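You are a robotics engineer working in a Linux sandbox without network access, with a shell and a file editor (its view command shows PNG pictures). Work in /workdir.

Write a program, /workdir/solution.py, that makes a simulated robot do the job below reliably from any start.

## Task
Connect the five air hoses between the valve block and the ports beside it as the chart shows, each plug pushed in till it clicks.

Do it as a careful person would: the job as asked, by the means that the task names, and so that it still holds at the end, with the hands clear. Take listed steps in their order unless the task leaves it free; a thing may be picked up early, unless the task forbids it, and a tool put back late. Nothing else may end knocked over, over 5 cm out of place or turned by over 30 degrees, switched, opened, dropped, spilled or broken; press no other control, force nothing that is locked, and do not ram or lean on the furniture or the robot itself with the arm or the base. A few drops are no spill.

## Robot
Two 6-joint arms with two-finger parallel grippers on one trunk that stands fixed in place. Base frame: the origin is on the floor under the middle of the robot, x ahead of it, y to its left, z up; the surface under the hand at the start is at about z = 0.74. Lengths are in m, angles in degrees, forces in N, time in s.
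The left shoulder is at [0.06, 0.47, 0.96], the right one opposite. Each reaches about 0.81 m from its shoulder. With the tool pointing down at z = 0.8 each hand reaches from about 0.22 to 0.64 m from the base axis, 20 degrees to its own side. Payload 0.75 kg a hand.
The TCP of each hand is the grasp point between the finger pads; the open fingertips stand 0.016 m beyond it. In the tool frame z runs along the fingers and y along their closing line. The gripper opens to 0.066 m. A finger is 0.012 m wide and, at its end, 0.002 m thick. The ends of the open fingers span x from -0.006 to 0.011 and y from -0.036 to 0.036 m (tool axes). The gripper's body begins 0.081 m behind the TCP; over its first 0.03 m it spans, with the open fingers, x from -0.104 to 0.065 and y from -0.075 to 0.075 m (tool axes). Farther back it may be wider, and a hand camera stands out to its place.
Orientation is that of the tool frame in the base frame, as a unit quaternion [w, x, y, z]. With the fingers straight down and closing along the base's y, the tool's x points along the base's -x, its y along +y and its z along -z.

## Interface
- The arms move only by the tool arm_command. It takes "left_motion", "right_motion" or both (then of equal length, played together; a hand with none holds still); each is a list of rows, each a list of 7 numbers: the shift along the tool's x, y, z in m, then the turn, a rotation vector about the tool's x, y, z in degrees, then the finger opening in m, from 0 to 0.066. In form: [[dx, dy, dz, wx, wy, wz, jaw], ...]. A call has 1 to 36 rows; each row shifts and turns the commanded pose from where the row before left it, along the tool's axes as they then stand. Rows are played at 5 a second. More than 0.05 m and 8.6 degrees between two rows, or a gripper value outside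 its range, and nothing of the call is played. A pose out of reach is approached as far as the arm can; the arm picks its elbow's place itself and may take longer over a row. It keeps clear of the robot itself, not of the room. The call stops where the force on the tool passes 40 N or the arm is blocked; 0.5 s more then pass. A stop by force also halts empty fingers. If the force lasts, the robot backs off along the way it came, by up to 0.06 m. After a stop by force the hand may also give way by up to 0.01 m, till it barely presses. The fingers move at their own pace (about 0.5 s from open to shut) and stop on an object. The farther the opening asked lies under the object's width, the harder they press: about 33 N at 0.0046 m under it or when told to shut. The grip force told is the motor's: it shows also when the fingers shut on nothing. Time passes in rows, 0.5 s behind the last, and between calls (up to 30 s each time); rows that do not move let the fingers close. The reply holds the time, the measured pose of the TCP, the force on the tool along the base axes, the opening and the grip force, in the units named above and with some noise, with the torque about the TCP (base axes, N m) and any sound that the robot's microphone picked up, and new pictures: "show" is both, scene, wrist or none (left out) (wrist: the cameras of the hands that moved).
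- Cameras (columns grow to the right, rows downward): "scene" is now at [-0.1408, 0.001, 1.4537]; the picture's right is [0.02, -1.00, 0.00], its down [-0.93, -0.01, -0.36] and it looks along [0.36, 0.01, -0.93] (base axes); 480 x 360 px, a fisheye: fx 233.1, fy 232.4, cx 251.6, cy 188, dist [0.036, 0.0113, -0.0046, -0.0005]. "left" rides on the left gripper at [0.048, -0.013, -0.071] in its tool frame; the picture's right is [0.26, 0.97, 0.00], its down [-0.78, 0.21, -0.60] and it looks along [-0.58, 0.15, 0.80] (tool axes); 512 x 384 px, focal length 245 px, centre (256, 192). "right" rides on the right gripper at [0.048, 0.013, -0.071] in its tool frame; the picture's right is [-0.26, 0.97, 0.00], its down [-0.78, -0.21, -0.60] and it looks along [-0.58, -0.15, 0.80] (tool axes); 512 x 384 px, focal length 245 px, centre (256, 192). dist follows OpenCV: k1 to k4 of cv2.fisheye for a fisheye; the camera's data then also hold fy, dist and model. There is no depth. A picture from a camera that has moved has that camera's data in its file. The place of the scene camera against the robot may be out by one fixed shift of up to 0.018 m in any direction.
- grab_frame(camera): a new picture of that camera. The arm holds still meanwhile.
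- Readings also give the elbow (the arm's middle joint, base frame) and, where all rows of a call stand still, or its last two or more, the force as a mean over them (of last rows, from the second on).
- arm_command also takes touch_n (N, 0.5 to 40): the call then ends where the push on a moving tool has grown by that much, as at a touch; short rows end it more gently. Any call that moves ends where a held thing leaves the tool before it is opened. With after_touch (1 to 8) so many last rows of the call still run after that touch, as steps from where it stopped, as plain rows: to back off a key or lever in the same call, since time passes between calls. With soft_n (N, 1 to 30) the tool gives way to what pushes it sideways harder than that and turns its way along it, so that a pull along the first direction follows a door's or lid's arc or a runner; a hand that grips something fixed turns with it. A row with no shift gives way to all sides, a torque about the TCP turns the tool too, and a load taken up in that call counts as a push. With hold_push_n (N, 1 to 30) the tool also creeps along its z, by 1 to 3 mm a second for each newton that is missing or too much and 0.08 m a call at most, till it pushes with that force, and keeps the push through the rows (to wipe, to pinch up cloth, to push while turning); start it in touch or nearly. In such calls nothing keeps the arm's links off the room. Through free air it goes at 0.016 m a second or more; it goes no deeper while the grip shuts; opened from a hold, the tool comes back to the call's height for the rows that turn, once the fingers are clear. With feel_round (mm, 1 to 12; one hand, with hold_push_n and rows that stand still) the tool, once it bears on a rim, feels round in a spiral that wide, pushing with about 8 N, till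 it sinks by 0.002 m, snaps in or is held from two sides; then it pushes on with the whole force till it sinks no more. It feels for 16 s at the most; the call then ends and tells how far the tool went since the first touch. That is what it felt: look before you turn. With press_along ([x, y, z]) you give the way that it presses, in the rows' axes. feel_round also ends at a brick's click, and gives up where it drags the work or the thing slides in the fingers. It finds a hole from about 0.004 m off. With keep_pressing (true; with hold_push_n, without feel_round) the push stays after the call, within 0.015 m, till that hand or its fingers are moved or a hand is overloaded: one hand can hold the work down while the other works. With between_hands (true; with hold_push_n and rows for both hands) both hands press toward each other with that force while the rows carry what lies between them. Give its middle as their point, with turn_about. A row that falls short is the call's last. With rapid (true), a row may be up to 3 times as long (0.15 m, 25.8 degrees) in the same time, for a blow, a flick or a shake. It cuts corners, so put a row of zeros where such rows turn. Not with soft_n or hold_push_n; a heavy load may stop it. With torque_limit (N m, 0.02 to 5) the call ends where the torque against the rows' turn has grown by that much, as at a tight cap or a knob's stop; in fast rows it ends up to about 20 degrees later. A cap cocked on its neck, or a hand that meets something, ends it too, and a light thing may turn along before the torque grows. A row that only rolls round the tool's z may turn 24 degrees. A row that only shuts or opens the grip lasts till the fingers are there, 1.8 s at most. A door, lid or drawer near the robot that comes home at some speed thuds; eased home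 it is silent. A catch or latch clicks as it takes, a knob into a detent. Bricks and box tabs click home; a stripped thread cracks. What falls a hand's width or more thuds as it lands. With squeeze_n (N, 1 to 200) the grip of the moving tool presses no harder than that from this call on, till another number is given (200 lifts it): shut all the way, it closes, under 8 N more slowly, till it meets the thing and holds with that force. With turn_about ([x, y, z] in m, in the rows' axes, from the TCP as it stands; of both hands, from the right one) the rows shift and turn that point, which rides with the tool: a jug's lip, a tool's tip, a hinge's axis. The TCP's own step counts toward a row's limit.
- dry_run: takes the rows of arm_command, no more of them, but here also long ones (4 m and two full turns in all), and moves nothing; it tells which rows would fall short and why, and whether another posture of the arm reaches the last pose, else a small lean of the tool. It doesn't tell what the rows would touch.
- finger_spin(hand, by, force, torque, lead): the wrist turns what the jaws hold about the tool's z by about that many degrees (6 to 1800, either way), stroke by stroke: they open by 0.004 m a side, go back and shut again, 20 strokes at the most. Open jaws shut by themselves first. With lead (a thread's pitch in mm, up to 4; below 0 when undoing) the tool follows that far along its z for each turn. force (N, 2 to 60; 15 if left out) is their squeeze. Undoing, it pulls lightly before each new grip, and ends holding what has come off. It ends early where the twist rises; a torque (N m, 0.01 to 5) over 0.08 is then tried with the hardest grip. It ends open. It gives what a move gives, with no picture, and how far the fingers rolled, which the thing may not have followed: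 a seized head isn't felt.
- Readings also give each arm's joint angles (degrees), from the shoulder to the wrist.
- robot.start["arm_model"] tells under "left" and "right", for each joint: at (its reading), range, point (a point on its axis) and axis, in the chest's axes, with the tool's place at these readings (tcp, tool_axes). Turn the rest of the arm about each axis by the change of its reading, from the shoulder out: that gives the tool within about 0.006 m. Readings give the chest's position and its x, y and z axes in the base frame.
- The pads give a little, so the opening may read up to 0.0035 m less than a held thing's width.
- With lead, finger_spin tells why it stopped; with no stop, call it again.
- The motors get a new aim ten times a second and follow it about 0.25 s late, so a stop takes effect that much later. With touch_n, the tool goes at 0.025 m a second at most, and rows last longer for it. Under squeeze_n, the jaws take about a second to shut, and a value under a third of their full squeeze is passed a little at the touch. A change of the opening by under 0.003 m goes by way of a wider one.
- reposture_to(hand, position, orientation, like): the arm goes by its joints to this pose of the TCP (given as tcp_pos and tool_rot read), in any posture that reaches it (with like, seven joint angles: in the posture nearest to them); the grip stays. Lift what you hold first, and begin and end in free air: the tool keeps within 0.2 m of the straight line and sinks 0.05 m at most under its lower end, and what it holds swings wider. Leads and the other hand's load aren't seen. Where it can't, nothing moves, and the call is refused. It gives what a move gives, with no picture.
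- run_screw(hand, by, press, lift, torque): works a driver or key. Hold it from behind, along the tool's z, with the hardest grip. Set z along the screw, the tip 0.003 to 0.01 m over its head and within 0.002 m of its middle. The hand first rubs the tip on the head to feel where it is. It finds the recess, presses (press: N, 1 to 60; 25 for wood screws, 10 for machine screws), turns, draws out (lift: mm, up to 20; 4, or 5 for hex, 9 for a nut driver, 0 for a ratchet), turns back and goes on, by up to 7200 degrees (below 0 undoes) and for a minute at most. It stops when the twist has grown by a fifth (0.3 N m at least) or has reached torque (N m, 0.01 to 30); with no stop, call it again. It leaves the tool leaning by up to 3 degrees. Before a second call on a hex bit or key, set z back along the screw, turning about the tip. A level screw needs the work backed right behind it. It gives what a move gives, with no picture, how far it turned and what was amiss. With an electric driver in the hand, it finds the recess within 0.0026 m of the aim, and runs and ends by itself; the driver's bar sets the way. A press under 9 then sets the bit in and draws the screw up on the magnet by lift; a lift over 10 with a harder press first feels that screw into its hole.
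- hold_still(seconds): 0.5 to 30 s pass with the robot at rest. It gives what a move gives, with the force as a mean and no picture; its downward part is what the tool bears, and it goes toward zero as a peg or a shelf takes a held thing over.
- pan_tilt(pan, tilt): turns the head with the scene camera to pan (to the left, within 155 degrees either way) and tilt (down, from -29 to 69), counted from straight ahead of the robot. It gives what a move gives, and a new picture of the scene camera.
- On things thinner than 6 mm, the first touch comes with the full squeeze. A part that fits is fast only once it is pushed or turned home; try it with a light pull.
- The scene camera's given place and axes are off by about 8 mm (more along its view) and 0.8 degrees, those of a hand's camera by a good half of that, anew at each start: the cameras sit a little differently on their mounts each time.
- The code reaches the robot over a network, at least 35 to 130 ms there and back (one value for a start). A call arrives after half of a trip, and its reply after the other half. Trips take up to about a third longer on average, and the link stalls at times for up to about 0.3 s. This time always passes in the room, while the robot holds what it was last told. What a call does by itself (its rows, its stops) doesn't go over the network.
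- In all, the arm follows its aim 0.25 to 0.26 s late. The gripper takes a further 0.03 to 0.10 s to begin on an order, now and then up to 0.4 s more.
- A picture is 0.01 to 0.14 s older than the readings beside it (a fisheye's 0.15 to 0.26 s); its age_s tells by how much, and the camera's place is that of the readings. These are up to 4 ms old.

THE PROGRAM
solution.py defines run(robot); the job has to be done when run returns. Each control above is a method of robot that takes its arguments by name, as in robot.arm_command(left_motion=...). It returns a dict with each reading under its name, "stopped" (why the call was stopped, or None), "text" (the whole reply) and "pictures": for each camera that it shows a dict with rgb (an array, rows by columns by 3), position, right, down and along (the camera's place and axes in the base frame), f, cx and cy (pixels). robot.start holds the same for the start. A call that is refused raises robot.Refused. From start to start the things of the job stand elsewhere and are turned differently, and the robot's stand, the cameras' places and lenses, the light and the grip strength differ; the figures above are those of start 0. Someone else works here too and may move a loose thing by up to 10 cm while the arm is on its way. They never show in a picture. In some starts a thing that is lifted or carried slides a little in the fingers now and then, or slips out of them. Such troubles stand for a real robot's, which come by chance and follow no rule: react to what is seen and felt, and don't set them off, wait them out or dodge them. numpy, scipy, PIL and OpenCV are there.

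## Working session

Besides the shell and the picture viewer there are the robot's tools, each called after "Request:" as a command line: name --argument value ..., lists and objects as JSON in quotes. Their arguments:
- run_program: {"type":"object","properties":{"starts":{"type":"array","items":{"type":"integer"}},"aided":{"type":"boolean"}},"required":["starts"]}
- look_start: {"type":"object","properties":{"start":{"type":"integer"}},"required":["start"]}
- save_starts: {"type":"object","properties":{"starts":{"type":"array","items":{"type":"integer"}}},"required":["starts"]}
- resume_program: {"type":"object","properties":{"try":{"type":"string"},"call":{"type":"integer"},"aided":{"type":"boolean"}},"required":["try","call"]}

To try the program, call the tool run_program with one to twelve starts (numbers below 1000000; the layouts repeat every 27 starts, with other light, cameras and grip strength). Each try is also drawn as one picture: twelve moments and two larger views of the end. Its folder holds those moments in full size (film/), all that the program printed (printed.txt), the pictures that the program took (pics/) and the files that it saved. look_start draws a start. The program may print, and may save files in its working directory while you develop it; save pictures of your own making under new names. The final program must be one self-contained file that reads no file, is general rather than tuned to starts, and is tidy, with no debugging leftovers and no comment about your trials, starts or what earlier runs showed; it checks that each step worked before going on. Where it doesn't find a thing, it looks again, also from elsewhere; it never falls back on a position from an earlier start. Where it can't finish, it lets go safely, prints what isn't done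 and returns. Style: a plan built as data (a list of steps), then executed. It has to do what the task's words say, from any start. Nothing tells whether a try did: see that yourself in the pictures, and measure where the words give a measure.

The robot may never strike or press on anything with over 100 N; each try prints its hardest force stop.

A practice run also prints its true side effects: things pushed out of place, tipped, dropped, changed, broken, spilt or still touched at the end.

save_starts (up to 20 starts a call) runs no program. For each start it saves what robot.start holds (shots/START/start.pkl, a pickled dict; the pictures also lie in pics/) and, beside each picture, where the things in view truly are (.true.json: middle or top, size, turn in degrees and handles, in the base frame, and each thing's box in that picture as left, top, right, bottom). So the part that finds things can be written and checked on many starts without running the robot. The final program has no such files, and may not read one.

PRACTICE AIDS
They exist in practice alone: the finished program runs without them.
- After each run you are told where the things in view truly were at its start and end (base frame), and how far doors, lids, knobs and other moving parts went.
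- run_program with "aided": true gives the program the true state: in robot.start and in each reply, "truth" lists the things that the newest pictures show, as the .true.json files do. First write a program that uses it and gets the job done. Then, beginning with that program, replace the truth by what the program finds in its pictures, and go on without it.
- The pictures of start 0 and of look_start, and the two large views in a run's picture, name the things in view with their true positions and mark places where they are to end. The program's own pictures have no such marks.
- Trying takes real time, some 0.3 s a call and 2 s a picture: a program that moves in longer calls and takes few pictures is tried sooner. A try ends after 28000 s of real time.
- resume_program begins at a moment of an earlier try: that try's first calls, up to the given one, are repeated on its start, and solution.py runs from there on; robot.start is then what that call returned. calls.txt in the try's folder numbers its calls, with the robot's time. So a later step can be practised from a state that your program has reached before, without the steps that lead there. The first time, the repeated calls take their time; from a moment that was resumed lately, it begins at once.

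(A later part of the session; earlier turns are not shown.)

```bash
cd /workdir; head -125 runs/012_start0/out.txt | cut -c1-190; tail -n 7 runs/012_start*/out.txt; grep -n "trouble\|40 N" runs/012_start*/out.txt | cut -c1-200 | head -20
```

```text
  16  calibrate -> right n7 panel [ 0.5032 -0.0183  0.7823] 0.1 f244.5 mount[ 49.7  12.7 -76.3] faults[ 0.6  0.2  0.2 -0.1  0.5  0.5  0.4] max[0.9 0.8 0.6 0.2 0.3 0.2]
  20  go ->  off[-0.4  1.1 -7.7] 1 F[ 1.1  0.1 -2.2] open0.066
  24  calibrate -> left n6 panel [ 0.5011 -0.0166  0.782 ] 0.5 f244.8 mount[ 46.7 -13.  -69.2] faults[ 0.1 -0.2  0.4  0.2  2.3 -0.2 -0.7] max[1.  2.1 0.8 0.3 0.4 0.3]
  25  search_from -> (-0.2 0.31) b0.68<-34 322 7.4 h88 t-2> r0.70<-132 338 6.5 h109 t-0> y0.82<-223 247 7.0 h89 t1> g0.73<-175 185 7.0 h88 t2>
  26  search_from -> (-0.2 0.155) w0.88<-16 77 7.8 h81 t1> w0.64<-12 83 8.5 h67 t-0> r0.75<-134 341 7.5 h97 t1> y0.80<-225 251 7.5 h93 t-1> g0.76<-176 187 7.2 h88 t0>
  28  search_from -> (-0.2 0) w0.80<-17 72 8.0 h77 t1> w0.61<-18 65 8.2 h-102 t-0> w0.60<-10 82 8.1 h65 t0> r0.56<-31 -112 8.3 h174 t1> g0.80<-176 184 8.1 h95 t0>
  29  search_from -> (-0.2 -0.16) b0.87<-79 -139 7.0 h-97 t0> r0.73<-29 -113 7.0 h-80 t-1> y0.94<-216 -215 7.3 h-87 t-1> g0.80<-152 -277 8.1 h-89 t1>
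  30  search_from -> (-0.2 -0.32) w0.78<-80 -382 7.6 h-99 t-1> w0.55<-81 -372 8.3 h90 t-1> y0.88<-215 -211 6.7 h-86 t4> g0.77<-152 -274 6.0 h-88 t-0>
  30  pick (blue <-34 322 7.4 h88 t-2>)
  30    choose_grasp -> (False G(l f0 p-12 l0 j0.032 room4 ease28))
  31    spot -> <-34 320 10.4 h83 t-1> err[-10.3   0.7  -0.6] 1 tilt90
  31    choose_grasp -> (False G(l f0 p-12 l0 j0.032 room4 ease28))
  33    go -> False off[ 0.7 -3.2  2.4] 1 F[-1.2  0.6  6.2] open0.0321
  34    go ->  off[-2.7 -3.2  2. ] 1 F[-6.7  2.8 10.3] open0.0154
  35  pick -> False held[-0.9  0.2  7.4] p-15 met0.68 open0.0152 err[-10.1   1.7   0.2] 1 tilt92
  35  set_down (blue)
  37    go -> False off[ 1.1 -3.1  1.8] 1 F[-0.6  1.1  0.6] open0.0152
  39  set_down -> <-172 320 8.0 h85 t0>
  39  pick (red <-29 -113 7.0 h-80 t-1>)
  39    choose_grasp -> (False G(r f180 p0 l-30 j0.032 room13 ease16))
  41    spot -> <-32 -110 9.0 h-71 t2> err[-9.   3.5 -2. ] -0 tilt90
  41    choose_grasp -> (False G(r f180 p0 l-27 j0.032 room15 ease15))
  43    go -> False off[-1.3  2.7  2.7] 0 F[-2.9 -2.2  4.6] open0.0315
  44    go ->  off[0.1 3.7 5.9] 1 F[-5.1 -5.4 11. ] open0.0139
  45    ! None stopped in row 4 (right hand): the held thing left the tool; the commanded pose is now the measured one 
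  trouble: the right arm was stopped in row 4 (right hand): the held thing left the tool; the commanded pose is now the measured one
  45  let_go ()
  47    go ->  off[ 2.1 -0.1 -6.7] 0 F[ 3.8  3.3 -3.8] open0.026
  47  pick (white <-16 77 7.8 h81 t1>)
  47    choose_grasp -> (False G(l f0 p10 l-30 j0.032 room1 ease8))
  49    spot -> <-16 78 11.4 h80 t-4> err[-10.9   4.2   0.2] -1 tilt90
  49    choose_grasp -> (False G(l f0 p10 l-30 j0.027 room1 ease8))
  54    go -> False off[0.8 1.1 0.8] 0 F[-3.8  3.4  1.8] open0.0273
  55    go ->  off[1.3 0.  4.6] 1 F[-3.3  4.6  6.1] open0.0128
  56    go ->  off[  0.3   5.  -10.3] 1 F[ 3.9 -5.2 -3.6] open0.0128
  56  pick -> False held[ 5.1 -0.7 18.5] p8 met0.46 open0.0128 err[-9.   3.5 -1. ] -1 tilt90
  56  set_down (white)
  58    go -> False off[1.9 1.4 0.6] 0 F[ 0.4 -1.1  1.6] open0.0128
  60    go ->  off[-0.3  2.8 -6.7] 1 F[ 1.5 -1.9 -3.2] open0.0266
  60  set_down -> <-124 80 8.0 h81 t0>
  61  search_from -> (-0.2 0.31) w0.86<-124 84 7.5 h102 t4> w0.58<-125 91 8.1 h89 t1> b0.75<-176 325 6.3 h102 t0> r0.71<-132 339 6.5 h108 t0> y0.83<-224 248 7.7 h88 t1> g0.70<-176 185 7.5 h9
  62  search_from -> (-0.2 0.155) w0.80<-125 87 7.5 h102 t1> b0.68<-177 329 7.4 h109 t-0> r0.75<-133 341 7.4 h97 t0> y0.81<-225 251 7.8 h93 t-1> g0.80<-176 188 7.1 h98 t0>
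  64  search_from -> (-0.2 0) w0.82<-123 85 8.5 h105 t0> r0.77<-46 -111 7.9 h-50 t0> r0.58<-72 -82 7.8 h134 t0> g0.86<-176 183 8.2 h95 t0>
  65  search_from -> (-0.2 -0.16) b0.81<-76 -125 7.3 h-88 t-0> r0.69<-46 -106 7.2 h-58 t-2> r0.58<-72 -80 7.8 h130 t0> y0.89<-216 -215 7.7 h-87 t-1> g0.74<-152 -278 7.5 h-81 t-0>
  66  search_from -> (-0.2 -0.32) w0.75<-78 -364 7.4 h-107 t-1> y0.79<-215 -211 6.9 h-90 t4> g0.73<-151 -274 6.9 h-90 t0>
  66  pick (red <-46 -111 7.9 h-50 t0>)
  66    choose_grasp -> (False G(r f0 p32 l0 j0.032 room6 ease9))
  67    spot -> <-47 -104 11.2 h-49 t-3> err[-8.8  3.   0.1] -0 tilt88
  67    choose_grasp -> (False G(r f0 p32 l0 j0.032 room4 ease10))
  73    go -> False off[1.9 1.1 2.8] 1 F[ 0.3 -0.1  1.6] open0.0319
  74    go ->  off[2.  1.1 2.6] 1 F[0.8 3.  5. ] open0.0152
  75  pick -> False held[ 4.9  0.1 11.6] p32 met0.71 open0.0152 err[-8.3  3.1 -1.5] 1 tilt88
  75  set_down (red)
  77    go -> False off[-0.  -1.1 -0.2] 0 F[-3.4 -3.6  2.5] open0.0152
  79  set_down -> <-112 -100 8.0 h-49 t0>
  81  search_from -> (-0.2 0.31) w0.83<-123 84 7.7 h108 t4> b0.76<-176 324 6.2 h102 t-0> r0.77<-131 336 6.6 h104 t-0> y0.82<-223 247 7.2 h89 t2> g0.72<-174 184 7.0 h90 t3>
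  82  search_from -> (-0.2 0.155) w0.77<-124 87 7.4 h108 t1> b0.70<-177 328 7.6 h109 t1> r0.74<-133 338 7.8 h100 t1> y0.81<-225 251 7.6 h93 t-1> g0.75<-176 187 7.1 h89 t0>
  84  search_from -> (-0.2 0) r0.69<-114 -127 7.7 h-78 t1> g0.81<-177 183 8.0 h95 t0>
  85  search_from -> (-0.2 -0.16) w0.68<-79 -361 7.9 h78 t0> w0.56<-65 -151 8.0 h101 t0> b0.89<-74 -125 7.4 h-84 t-0> r0.76<-114 -125 6.7 h-78 t0> y0.86<-216 -215 7.8 h-90 t-1> g0.79<-152 -2
  86  search_from -> (-0.2 -0.32) w0.78<-80 -364 7.9 h-94 t1> r0.75<-113 -125 7.9 h-82 t0> y0.84<-215 -211 6.7 h-87 t3> g0.77<-151 -275 6.9 h-90 t-0>
  87  search_from -> (-0.2 0.155) w0.73<-125 87 7.4 h107 t2>
  89  search_from -> (-0.2 0) w0.68<-122 76 8.3 h-66 t-0>
  90  search_from -> (-0.2 -0.32) w0.81<-77 -364 8.4 h-101 t0> w0.55<-77 -355 8.0 h90 t-0>
  90  pick (white <-125 87 7.4 h107 t2> (1 1))
  90    choose_grasp -> (True G(r f0 p42 l-10 j0.032 room31 ease9))
  91    spot -> <-125 84 11.0 h110 t-0> err[-10.3  -1.1  -0.1] 0 tilt90
  91    choose_grasp -> (False G(r f0 p42 l-7 j0.032 room27 ease8))
  93    go -> False off[-0.7 -1.6 -0.8] 1 F[-4.7 -5.5  4.2] open0.0321
  94    go ->  off[ 0.2 -0.9 -0. ] 0 F[-4.4 -4.1  3.2] open0.0154
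  95    go ->  off[ 1.3 -1.2 -6.8] 1 F[ 5.5  5.1 -3.6] open0.0152
  95  pick -> True held[ 2.1 -0.2 10.8] p45 met0.45 open0.0152 err[-10.    2.   -1.3] 1 tilt90
  95  push_home (white 1)
  97    aim_at -> tip[-49.2   1.1  35.1] d[ 0.6 -1.4 -1.7] met0.75 held[ 1.1  0.1 12.7] p44 met0.47 open0.0152
  98    aim_at -> tip[-17.5  -1.9   8.2] d[-0.5  0.2  0.9] met0.65 held[-0.2 -0.3 14.4] p44 met0.44 open0.0152
  99    aim_at -> tip[-6.7  0.9  0.8] d[ 0.   0.2 -0.2] met0.71 held[ 0.5 -0.1 13.5] p44 met0.45 open0.0152
 105    press -> False tip[3.6 9.2 5.4] 18.2s F[-5.6 11.4 -3.6]
 106    go -> False off[ 17.9 -15.9   5. ] 2 F[-3.2  6.6 -5.8] open0.0152 q[ 57.  53.  71. -70.  21. 125.] want[ 59.  54.  70. -71.  21. 125.]
 107    aim_at -> tip[ 5.6 -6.8 10.7] d[ 0.5  0.1 -0.1] met0.68 held[-0.9 -0.5 15.5] p44 met0.41 open0.0152
 108    go ->  off[ 27.4 -27.    2.5] 3 F[-5.1  0.8 -2.6] open0.0152 q[ 59.  52.  73. -74.  28. 134.] want[ 62.  53.  71. -73.  28. 133.]
 108    aim_at -> tip[ -1.3 -29.3  12.4] d[-0.4 -0.3  0.3] met0.7 held[ 3.7  0.2 10. ] p40 met0.57 open0.0152
 109    go ->  off[  7.1 -11.4   8.9] 2 F[-17.3  -9.2   3.8] open0.0152 q[ 58.  54.  68. -60.  25. 120.] want[ 59.  55.  66. -60.  25. 119.]
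 109    aim_at -> tip[ -1.  -12.4   8.8] d[ 0.2  0.1 -0.3] met0.63 held[ 3.7  0.2 10. ] p41 met0.58 open0.0152
 110    go ->  off[ 3.3 -8.8  7.3] 2 F[-22.3 -14.5   7.4] open0.0152
 111    go ->  off[ 3.1 -6.9  5.9] 1 F[-17.2  -8.7   2.9] open0.0152
 112    go ->  off[ 2.9 -6.4  5.5] 1 F[-17.4  -8.5   4.3] open0.0152
 113    go ->  off[ 3.  -4.9  4.7] 1 F[-15.8  -7.7   6. ] open0.0152
 114    go ->  off[ 3.  -4.7  4.5] 1 F[-16.1  -7.5   3.7] open0.0152
 116    press -> False tip[-0.3 -3.4  2. ] 16.7s F[-16.5  -2.6   5.6]
 117    go -> False off[ 17.4 -20.4 -14.5] 2 F[ 1.1  6.4 -4.7] open0.0152 q[ 57.  54.  71. -67.  23. 126.] want[ 59.  54.  70. -66.  23. 126.]
 118    aim_at -> tip[ -0.2 -23.9 -12.8] d[ 0.2 -0.   0.5] met0.65 held[ 2.3 -0.2 10.6] p42 met0.44 open0.0152
 119    go ->  off[ 22.1 -20.3  -8.1] 3 F[-3.6  1.7 -4. ] open0.0152 q[ 58.  54.  69. -67.  27. 127.] want[ 61.  54.  69. -67.  27. 127.]
 119    aim_at -> tip[  2.  -22.6  -1.2] d[-0.1 -0.2 -0. ] met0.67 held[ 1.2 -0.  12.3] p41 met0.47 open0.0152
 120    go ->  off[ 10.3 -12.5 -15.5] 2 F[-11.3  -7.2   3.7] open0.0152 q[ 58.  57.  67. -66.  25. 123.] want[ 59.  55.  68. -65.  24. 123.]
 120    aim_at -> tip[ -2.4 -14.  -13.3] d[ 0.7  0.3 -0.5] met0.68 held[3.8 0.2 9.8] p38 met0.58 open0.0152
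 121    go ->  off[  2.   -7.7 -11.8] 2 F[-13.6  -4.6  -3.3] open0.0152 q[ 57.  57.  65. -51.  24. 109.] want[ 57.  56.  65. -53.  23. 110.]
 122    go ->  off[  2.1  -5.9 -10.1] 1 F[-8.6  1.8 -5.3] open0.0152
 123    go ->  off[ 1.9 -4.5 -8.5] 1 F[-7.7  3.4 -7.7] open0.0152
 124    go ->  off[ 1.8 -4.5 -8.2] 1 F[-6.9  1.3 -6.5] open0.0152
 125    go ->  off[ 2.  -4.1 -7.3] 1 F[-8.   0.6 -6.5] open0.0152
 126    go ->  off[ 1.7 -3.7 -6.5] 0 F[-2.3  8.6 -7.7] open0.0152
 127    press -> False tip[-0.9 -5.2 -6.4] 17.4s F[-17.1  -5.   -2.1]
 128    ! None stopped in row 4 (right hand): the force on the tool changed by as much as was asked; the commanded pose now l 
 128    go -> True off[17.5 -0.3  0.4] 0 F[-1.5 -0.9  0.7] open0.0152 q[ 56.  55.  67. -51.  20. 107.] want[ 58.  53.  70. -57.  20. 114.]
 129    aim_at -> tip[-1.8 -4.7 -5.2] d[-0.6  0.   0.3] met0.68 held[3.9 0.2 9.7] p37 met0.65 open0.0152
 129  push_home -> False
 129  set_down (white (1 1))
 130    go ->  off[-13.3  10.    3.2] 2 F[-2.7 -6.9  1.4] open0.0152 q[ 72.  57.  57. -42.  56.  90.] want[ 70.  57.  57. -42.  57.  90.]
 131    go -> False off[-4.6  8.3  3.9] 2 F[-1.5 -3.2  1.8] open0.0152
 133    go ->  off[-10.1   7.2  13.1] 2 F[ 2.   6.8 -2.4] open0.0262 q[ 72.  54.  58. -42.  57.  88.] want[ 71.  56.  57. -42.  57.  89.]
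 133  set_down -> <-136 80 8.0 h2 t0>
 134  go ->  off[-5.5  2.   6.6] 3 F[3.1 1.3 0.4] open0.0262
 135  search_from -> (-0.2 0.155) w0.78<-141 102 7.2 h26 t-1>
 137  go ->  off[-7.4  4.5  3.4] 2 F[-2.9 -5.8 -0.4] open0.066
 137  search_from -> (-0.2 0) w0.61<-147 97 8.0 h-158 t-0>
 138  go ->  off[-3.2  0.9  6.5] 3 F[3.3 1.6 0.7] open0.066
 138  search_from -> (-0.2 -0.32) w0.82<-80 -296 7.6 h-93 t-0>
 138  pick (white <-141 102 7.2 h26 t-1> (1 1))
 138    choose_grasp -> (True G(l f0 p22 l0 j0.032 room76 ease20))
 139    spot -> <-141 104 11.8 h27 t-3> err[-10.9   4.    0.6] 2 tilt90
 139    choose_grasp -> (False G(l f0 p22 l0 j0.032 room72 ease21))
 141    go -> False off[ 2.4 -0.3  2.3] 1 F[ 0.8 -0.5  1.5] open0.0317
 142    go ->  off[1.8 1.  1.7] 0 F[-1.9  2.7  2.9] open0.0152
 143    go ->  off[ -1.9   3.6 -11.4] 1 F[ 0.4 -1.  -4. ] open0.0152 q[ 59.  41.  86. -24.  53. 101.] want[ 59.  40.  86. -23.  53. 101.]
 143  pick -> True held[ 5.3 -0.2 10.4] p19 met0.6 open0.0152 err[-9.7  3.7 -0.8] 1 tilt91
 143  push_home (white 1)
==> runs/012_start0/out.txt <==
 391  let_go ()
white hose: connected
blue hose: connected
red hose: connected
yellow hose: connected
green hose: connected
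real 968 cpu 91

==> runs/012_start4/out.txt <==
 350  let_go ()
white hose: connected
blue hose: connected
red hose: connected
yellow hose: connected
green hose: connected
real 851 cpu 90
runs/012_start0/out.txt:26:  trouble: the right arm was stopped in row 4 (right hand): the held thing left the tool; the commanded pose is now the measured one
runs/012_start4/out.txt:20:  trouble: the blue plug is no longer where it was seen
runs/012_start4/out.txt:206: 231    ! snap stopped in row 6 (right hand): the force on the tool passed its limit at 40 N (the readings are from after the 2, the hardest at 40 N
runs/012_start4/out.txt:222: 252    ! None stopped in row 6 (right hand): it sank and bears again, or is held from two sides; the commanded pose is now t 2, the hardest at 40 N
runs/012_start4/out.txt:224: 253    ! snap stopped in row 6 (right hand): it sank and bears again, or is held from two sides; the commanded pose is now t 2, the hardest at 40 N
runs/012_start4/out.txt:236: 266    ! None stopped in row 2 (right hand): the force on the tool passed its limit at 40 N (the readings are from after the 3, the hardest at 40 N
runs/012_start4/out.txt:237:  trouble: the right arm was stopped in row 2 (right hand): the force on the tool passed its limit at 40 N (the readings are from after the stop); the commanded pose is now
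runs/012_start4/out.txt:251: 280    ! snap stopped in row 6 (right hand): it sank and bears again, or is held from two sides; the commanded pose is now t 3, the hardest at 40 N
runs/012_start4/out.txt:270: 305    ! snap stopped in row 6 (right hand): it sank and bears again, or is held from two sides; the commanded pose is now t 3, the hardest at 40 N
runs/012_start4/out.txt:281: 317    ! None stopped in row 9 (right hand): the force on the tool changed by as much as was asked; the commanded pose now l 3, the hardest at 40 N
runs/012_start4/out.txt:303: 336    ! snap stopped in row 6 (right hand): it sank and bears again, or is held from two sides; the commanded pose is now t 3, the hardest at 40 N
```

View /workdir/runs/012_start0/film.png

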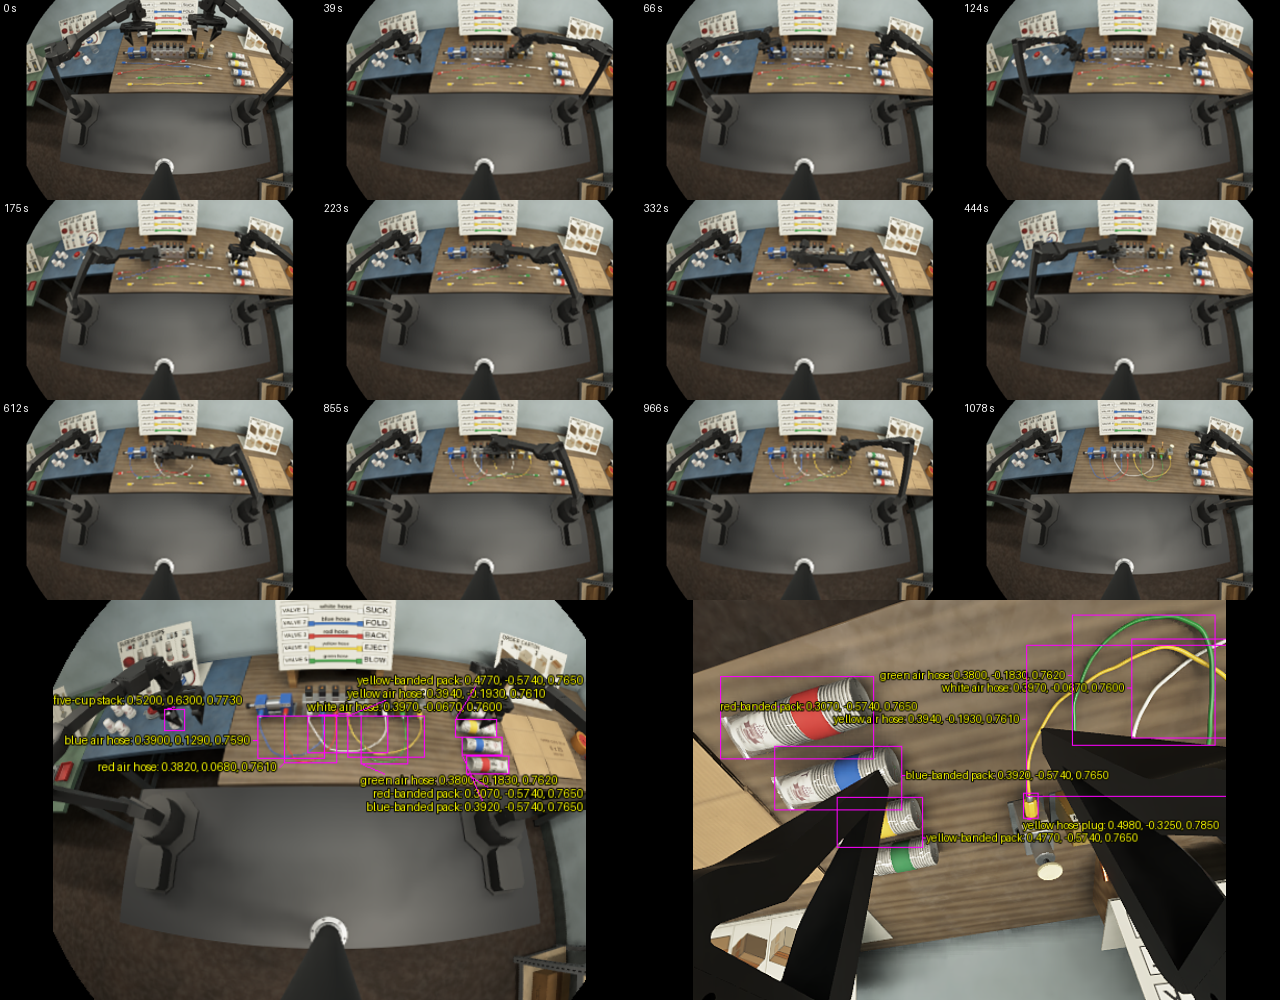

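```bash
cd /workdir && wc -l src/*.py dbg.py && cat src/a_head.py src/b_view.py src/c_fingers.py
```

```text
  119 src/a_head.py
  139 src/b_view.py
   35 src/c_fingers.py
  123 src/d_panel.py
  148 src/e_plug.py
  165 src/f_hand.py
   33 src/g_cal.py
   60 src/g_room.py
  158 src/h_cell.py
  325 src/i_job.py
  103 dbg.py
 1408 total
"""Connects five air hoses between the valve block and the ports beside it."""
from itertools import product

import cv2
import numpy as np
from scipy import ndimage as ndi
from scipy.optimize import least_squares
from scipy.spatial.transform import Rotation

X, Y, Z = np.eye(3)
TABLE = 0.74


# ---------------------------------------------------------------- geometry

def unit(v):
    v = np.asarray(v, float)
    return v / (np.linalg.norm(v, axis=-1, keepdims=True) + 1e-12)


def turn(vector):
    """Rotation matrix of a rotation vector in degrees."""
    return cv2.Rodrigues(np.radians(np.asarray(vector, float)))[0]


def turn_of(matrix):
    """Rotation vector, in degrees, of a rotation matrix."""
    return Rotation.from_matrix(matrix).as_rotvec(degrees=True)


def angle_about(axis, a, b):
    """The turn about an axis, in degrees, that brings a nearest to b."""
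    return np.degrees(np.arctan2(np.linalg.det([axis, a, b]), a @ b - (a @ axis) * (b @ axis)))


def heading_of(direction):
    return angle_about(Z, X, direction)


class Pose:
    """A rigid transform; calling it maps points."""

    def __init__(self, p=(0, 0, 0), R=np.eye(3)):
        self.p, self.R = np.array(p, float), np.array(R, float)

    def __call__(self, points):
        return np.asarray(points, float) @ self.R.T + self.p

    def __mul__(self, other):
        return Pose(self(other.p), self.R @ other.R)

    def inv(self):
        return Pose(-self.p @ self.R, self.R.T)

    def shifted(self, by):
        return Pose(self.p + by, self.R)

    def gap_to(self, other):
        """Shift (m) and turn (degrees) that lead to the other pose."""
        return np.r_[other.p - self.p, turn_of(other.R @ self.R.T)]

    def moved(self, gap):
        return Pose(self.p + gap[:3], turn(gap[3:]) @ self.R)


class Kinematics:
    """One arm's chain of joints, built from the robot's own model."""

    def __init__(self, model, chest):
        self.used = [i for i, axis in enumerate(model["axis"]) if any(axis)]
        self.home = np.array(model["at"])[self.used]
        self.range = np.array(model["range"])[self.used]
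        self.points = chest(np.array(model["point"])[self.used])
        self.axes = unit(np.array(model["axis"])[self.used]) @ chest.R.T
        tool_axes = Rotation.from_matrix(np.array(model["tool_axes"]).T).as_matrix()
        self.tool = chest * Pose(model["tcp"], tool_axes)

    def forward(self, q):
        """The tool's pose, and its Jacobian (m and degrees for each degree)."""
        chain, points, axes = Pose(), [], []
        for point, axis, angle in zip(self.points, self.axes, q - self.home):
            points.append(chain(point))
            axes.append(chain.R @ axis)
            R = turn(axis * angle)
            chain = chain * Pose(point - R @ point, R)
        tool = chain * self.tool
        return tool, np.c_[np.radians(np.cross(axes, tool.p - points)), axes].T

    def refine(self, q, pose, joints=6):
        """Joint angles near q that reach the pose; with three joints, its position only."""
        q, weight = np.array(q, float), np.r_[np.full(3, 200.0), np.ones(3)]
        for _ in range(12):
            tool, jacobian = self.forward(q)
            gap, jacobian = (tool.gap_to(pose) * weight)[:joints], (jacobian * weight[:, None])[:joints, :joints]
            if np.abs(gap).max() < 0.02:
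                break
            step = np.linalg.solve(jacobian.T @ jacobian + 0.003 * np.eye(joints), jacobian.T @ gap)
            q[:joints] += step * min(1, 15 / np.abs(step).max())
        return q

    def posture(self, pose):
        """Joint angles that reach the pose with the elbow up and the wrist bent down, or None."""
        (shoulder, elbow, wrist), axes = self.points[[1, 2, 4]], self.axes
        motion = pose * self.tool.inv()
        reach, upper, fore = motion(wrist) - shoulder, elbow - shoulder, wrist - elbow
        bend = (reach @ reach - upper @ upper - fore @ fore) / (2 * np.linalg.norm(upper) * np.linalg.norm(fore))
        if abs(bend) > 1:
            return None
        by = np.zeros(6)
        by[0] = angle_about(axes[0], upper + fore, reach)
        by[2] = np.degrees(np.arccos(bend)) - angle_about(axes[2], upper, fore)
        swing, fold = turn(axes[0] * by[0]), turn(axes[2] * by[2])
        by[1] = angle_about(axes[1], upper + fold @ fore, reach @ swing)
        rest = (swing @ turn(axes[1] * by[1]) @ fold).T @ motion.R
        by[3] = angle_about(axes[3], axes[5], rest @ axes[5])
        rest = turn(axes[3] * -by[3]) @ rest
        by[4] = angle_about(axes[4], axes[5], rest @ axes[5])
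        by[5] = angle_about(axes[5], axes[4], turn(axes[4] * -by[4]) @ rest @ axes[4])
        return (self.home + by + 180) % 360 - 180


# ---------------------------------------------------------------- pictures

BRIGHT, DARK, ANY = np.full(3, 1 / 3), np.full(3, -1 / 3), np.zeros(3)


class View:
    """A picture with the pose of its camera in the base frame."""

    def __init__(self, picture):
        self.data = picture
        self.rgb = cv2.GaussianBlur(np.asarray(picture["rgb"], np.float32), (0, 0), 0.6)
        self.soft = np.log(cv2.GaussianBlur(self.rgb, (0, 0), 1.2) + 8)
        axes = np.array([picture["right"], picture["down"], picture["along"]]).T
        self.pose = Pose(picture["position"], Rotation.from_matrix(axes).as_matrix())
        self.focal = np.array([picture["f"], picture.get("fy", picture["f"])])
        self.centre = np.array([picture["cx"], picture["cy"]]) - 0.5
        self.hidden = np.zeros(self.rgb.shape[:2], np.uint8)

    def project(self, points):
        c = self.pose.inv()(points)
        if "dist" in self.data:
            r = np.hypot(c[..., :1], c[..., 1:2]) + 1e-12
            angle = np.arctan2(r, c[..., 2:])
            bent = angle * np.polyval([*self.data["dist"][::-1], 1], angle ** 2)
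            return self.centre + self.focal * c[..., :2] * bent / r
        return self.centre + self.focal * c[..., :2] / np.maximum(c[..., 2:], 1e-3)

    def rays(self, pixels):
        flat = (np.asarray(pixels, float) - self.centre) / self.focal
        return unit(np.concatenate([flat, np.ones_like(flat[..., :1])], -1)) @ self.pose.R.T

    def read(self, pixels, image=None):
        """Interpolated values of the picture, or of an image of its size."""
        image = self.rgb if image is None else image
        grid = np.clip(pixels, -9, 9999).astype(np.float32).reshape(len(pixels), -1, 2)
        values = cv2.remap(image, grid, None, cv2.INTER_LINEAR, borderMode=cv2.BORDER_REPLICATE)
        return values.reshape(pixels.shape[:-1] + image.shape[2:])

    def shows(self, pixels):
        """Whether pixels lie in the picture and clear of the fingers."""
        size = np.array(self.hidden.shape[::-1])
        inside = ((pixels > 2) & (pixels < size - 3)).all(-1)
        index = np.clip(np.rint(pixels), 0, size - 1).astype(int)
        return inside & (self.hidden[index[..., 1], index[..., 0]] == 0)


def ring_edges(corners, tint):
    """Edges (from, to, tint) round a polygon that runs clockwise in the picture."""
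    return [(a, b, tint) for a, b in zip(corners, np.roll(corners, -1, 0))]


def edge_samples(view, pose, edges, spacing=2.5):
    """Points along model edges, with their outward normals in the picture and their tints."""
    a, b, tint = (np.array(column, float) for column in zip(*edges))
    run = view.project(pose(b)) - view.project(pose(a))
    count = np.clip(np.rint(np.linalg.norm(run, axis=1) / spacing), 1, 60).astype(int)
    edge = np.repeat(np.arange(len(a)), count)
    share = np.concatenate([(np.arange(n) + 0.5) / n for n in count])[:, None]
    points = a[edge] + (b - a)[edge] * share
    run = unit(view.project(pose(points + (b - a)[edge] * 0.01)) - view.project(pose(points)))
    return points, np.c_[run[:, 1], -run[:, 0]], tint[edge]


def edge_peaks(view, pixels, normals, tints, reach):
    """Offsets and strengths of the steps met along each normal.

    A tint weighs the log colour channels: by it the inside has to exceed the outside."""
    offsets = np.arange(-reach - 2.5, reach + 2.6, 0.5)
    line = pixels[:, None] + offsets[None, :, None] * normals[:, None]
    side = (normals[:, ::-1] * [1, -1])[:, None]
    colour = sum(view.read(line + k * side) for k in (-1, 0, 1)) / 3
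    slope = np.linalg.norm(colour[:, 6:-2] - colour[:, 2:-6], axis=2)
    log = np.log(colour + 8)
    change = np.einsum("nkc,nc->nk", log[:, :-10] - log[:, 10:], tints)
    gate = np.where(tints.any(1)[:, None], np.clip(change / 0.2, 0, 1), 1)
    before, here, after = slope[:, :-2], slope[:, 1:-1], slope[:, 2:]
    contrast = here / (colour[:, 5:-5].mean(2) + 25)
    strength = gate * contrast ** 2 / (contrast ** 2 + 0.12 ** 2) * ((here >= before) & (here > after))
    shift = 0.25 * (after - before) / np.maximum(2 * here - before - after, 1e-6)
    return offsets[5:-5] + np.clip(shift, -0.25, 0.25), strength


def displaced(pose, state, pivot):
    """The pose after a shift and a turn given in the pivot's axes."""
    return pivot * Pose(state[:3], turn(state[3:6])) * pivot.inv() * pose


def fit_outline(view, outline, expected, spread, start=None, pivot=None, reaches=(5, 3, 2)):
    """Moves a model till its outline lies on edges of the picture.

    The pose may leave the expected one by about `spread`: three shifts and three turns in the
    axes of `pivot`; a seventh number frees the view's focal length as well.
    Returns the pose and the share of the outline that is met."""
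    pivot = pivot or expected
    pose, spread, focal = start or expected, np.array(spread, float), view.focal
    local = pivot.inv() * pose * expected.inv() * pivot
    state = np.r_[local.p, turn_of(local.R), 0][:len(spread)]
    for reach in reaches:
        points, normals, tints = outline(view, pose)
        if len(points) < 8:
            return pose, 0.0
        pixels = view.project(pose(points))
        offsets, strength = edge_peaks(view, pixels, normals, tints, reach)

        def across(state):
            view.focal = focal * (1 + state[6:].sum())
            return ((view.project(displaced(expected, state, pivot)(points)) - pixels) * normals).sum(1)

        slopes = np.array([across(state + step * 0.01) * 100 for step in np.diag(spread)]).T
        for width in np.geomspace(0.6 * reach, 0.7, 6):
            miss = offsets - across(state)[:, None]
            weight = strength * np.exp(-0.5 * (miss / width) ** 2)
            miss = (weight * miss).sum(1) / (weight.sum(1) + 1e-9)
            met = weight.max(1)
            weighted = slopes.T * met / 1.5
            state += spread * np.linalg.solve(weighted @ slopes + np.eye(len(state)), weighted @ miss - state / spread)
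        across(state)
        pose = displaced(expected, state, pivot)
    return pose, float(met.mean())


def shift_scores(view, outline, pose, shifts):
    """For each of many shifts of the model, how much of its outline falls on fitting contrast."""
    points, normals, tints = outline(view, pose)
    if len(points) < 8:
        return np.zeros(len(shifts))
    points, normals, tints = (column[::len(points) // 90 + 1] for column in (points, normals, tints))
    pixels = view.project(pose(points) + shifts[:, None])
    step = view.read(pixels - 2 * normals, view.soft) - view.read(pixels + 2 * normals, view.soft)
    contrast = np.where(tints.any(1), (step * tints).sum(2), 0.5 * np.abs(step).mean(2))
    return np.tanh(contrast / 0.4).mean(1)


def lattice(*ranges):
    """All points of a grid given as (half width, step) along x, y and z."""
    axes = [np.arange(-half, half + step / 2, step) for half, step in ranges]
    return np.stack(np.meshgrid(*axes), -1).reshape(-1, len(axes))


# ---------------------------------------------------------------- the fingers

# Silhouette of one finger in the tool frame; y counts outward from its pad.
FINGER_EDGE = np.array([[-0.0194, 0.0047, -0.03], [-0.0026, 0.0, 0.0157],
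                        [0.0073, 0.0001, 0.016], [0.0070, 0.0021, 0.016], [0.0142, 0.0179, -0.02]])
FINGER_ROOT = np.array([[x, y, z] for x, inner, outer, z in (
    (-0.0194, 0.0047, 0.022, -0.03), (0.0142, 0.0037, 0.018, -0.02), (0.0235, 0.006, 0.027, -0.043),
    (0.0235, 0.007, 0.03, -0.055), (-0.026, 0.008, 0.03, -0.06)) for y in (inner, outer)])


def finger_points(points, opening, side):
    return (points + [0, opening / 2, 0]) * [1, side, 1]


def finger_outline(opening):
    def outline(view, pose):
        edges = []
        for side in (1, -1):
            chain = finger_points(FINGER_EDGE, opening, side)[::side]
            edges += [(a, b, DARK) for a, b in zip(chain, chain[1:])]
        points, normals, tints = edge_samples(view, pose, edges)
        seen = view.shows(view.project(pose(points)))
        return points[seen], normals[seen], tints[seen]
    return outline


def finger_mask(view, tool, opening):
    mask = np.zeros_like(view.hidden)
    for side in (1, -1):
        for part in (FINGER_EDGE, FINGER_ROOT):
            pixels = np.clip(view.project(tool(finger_points(part, opening, side))), -2e4, 2e4)
            cv2.fillConvexPoly(mask, cv2.convexHull(np.rint(pixels).astype(np.int32)), 1)
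    return mask
```

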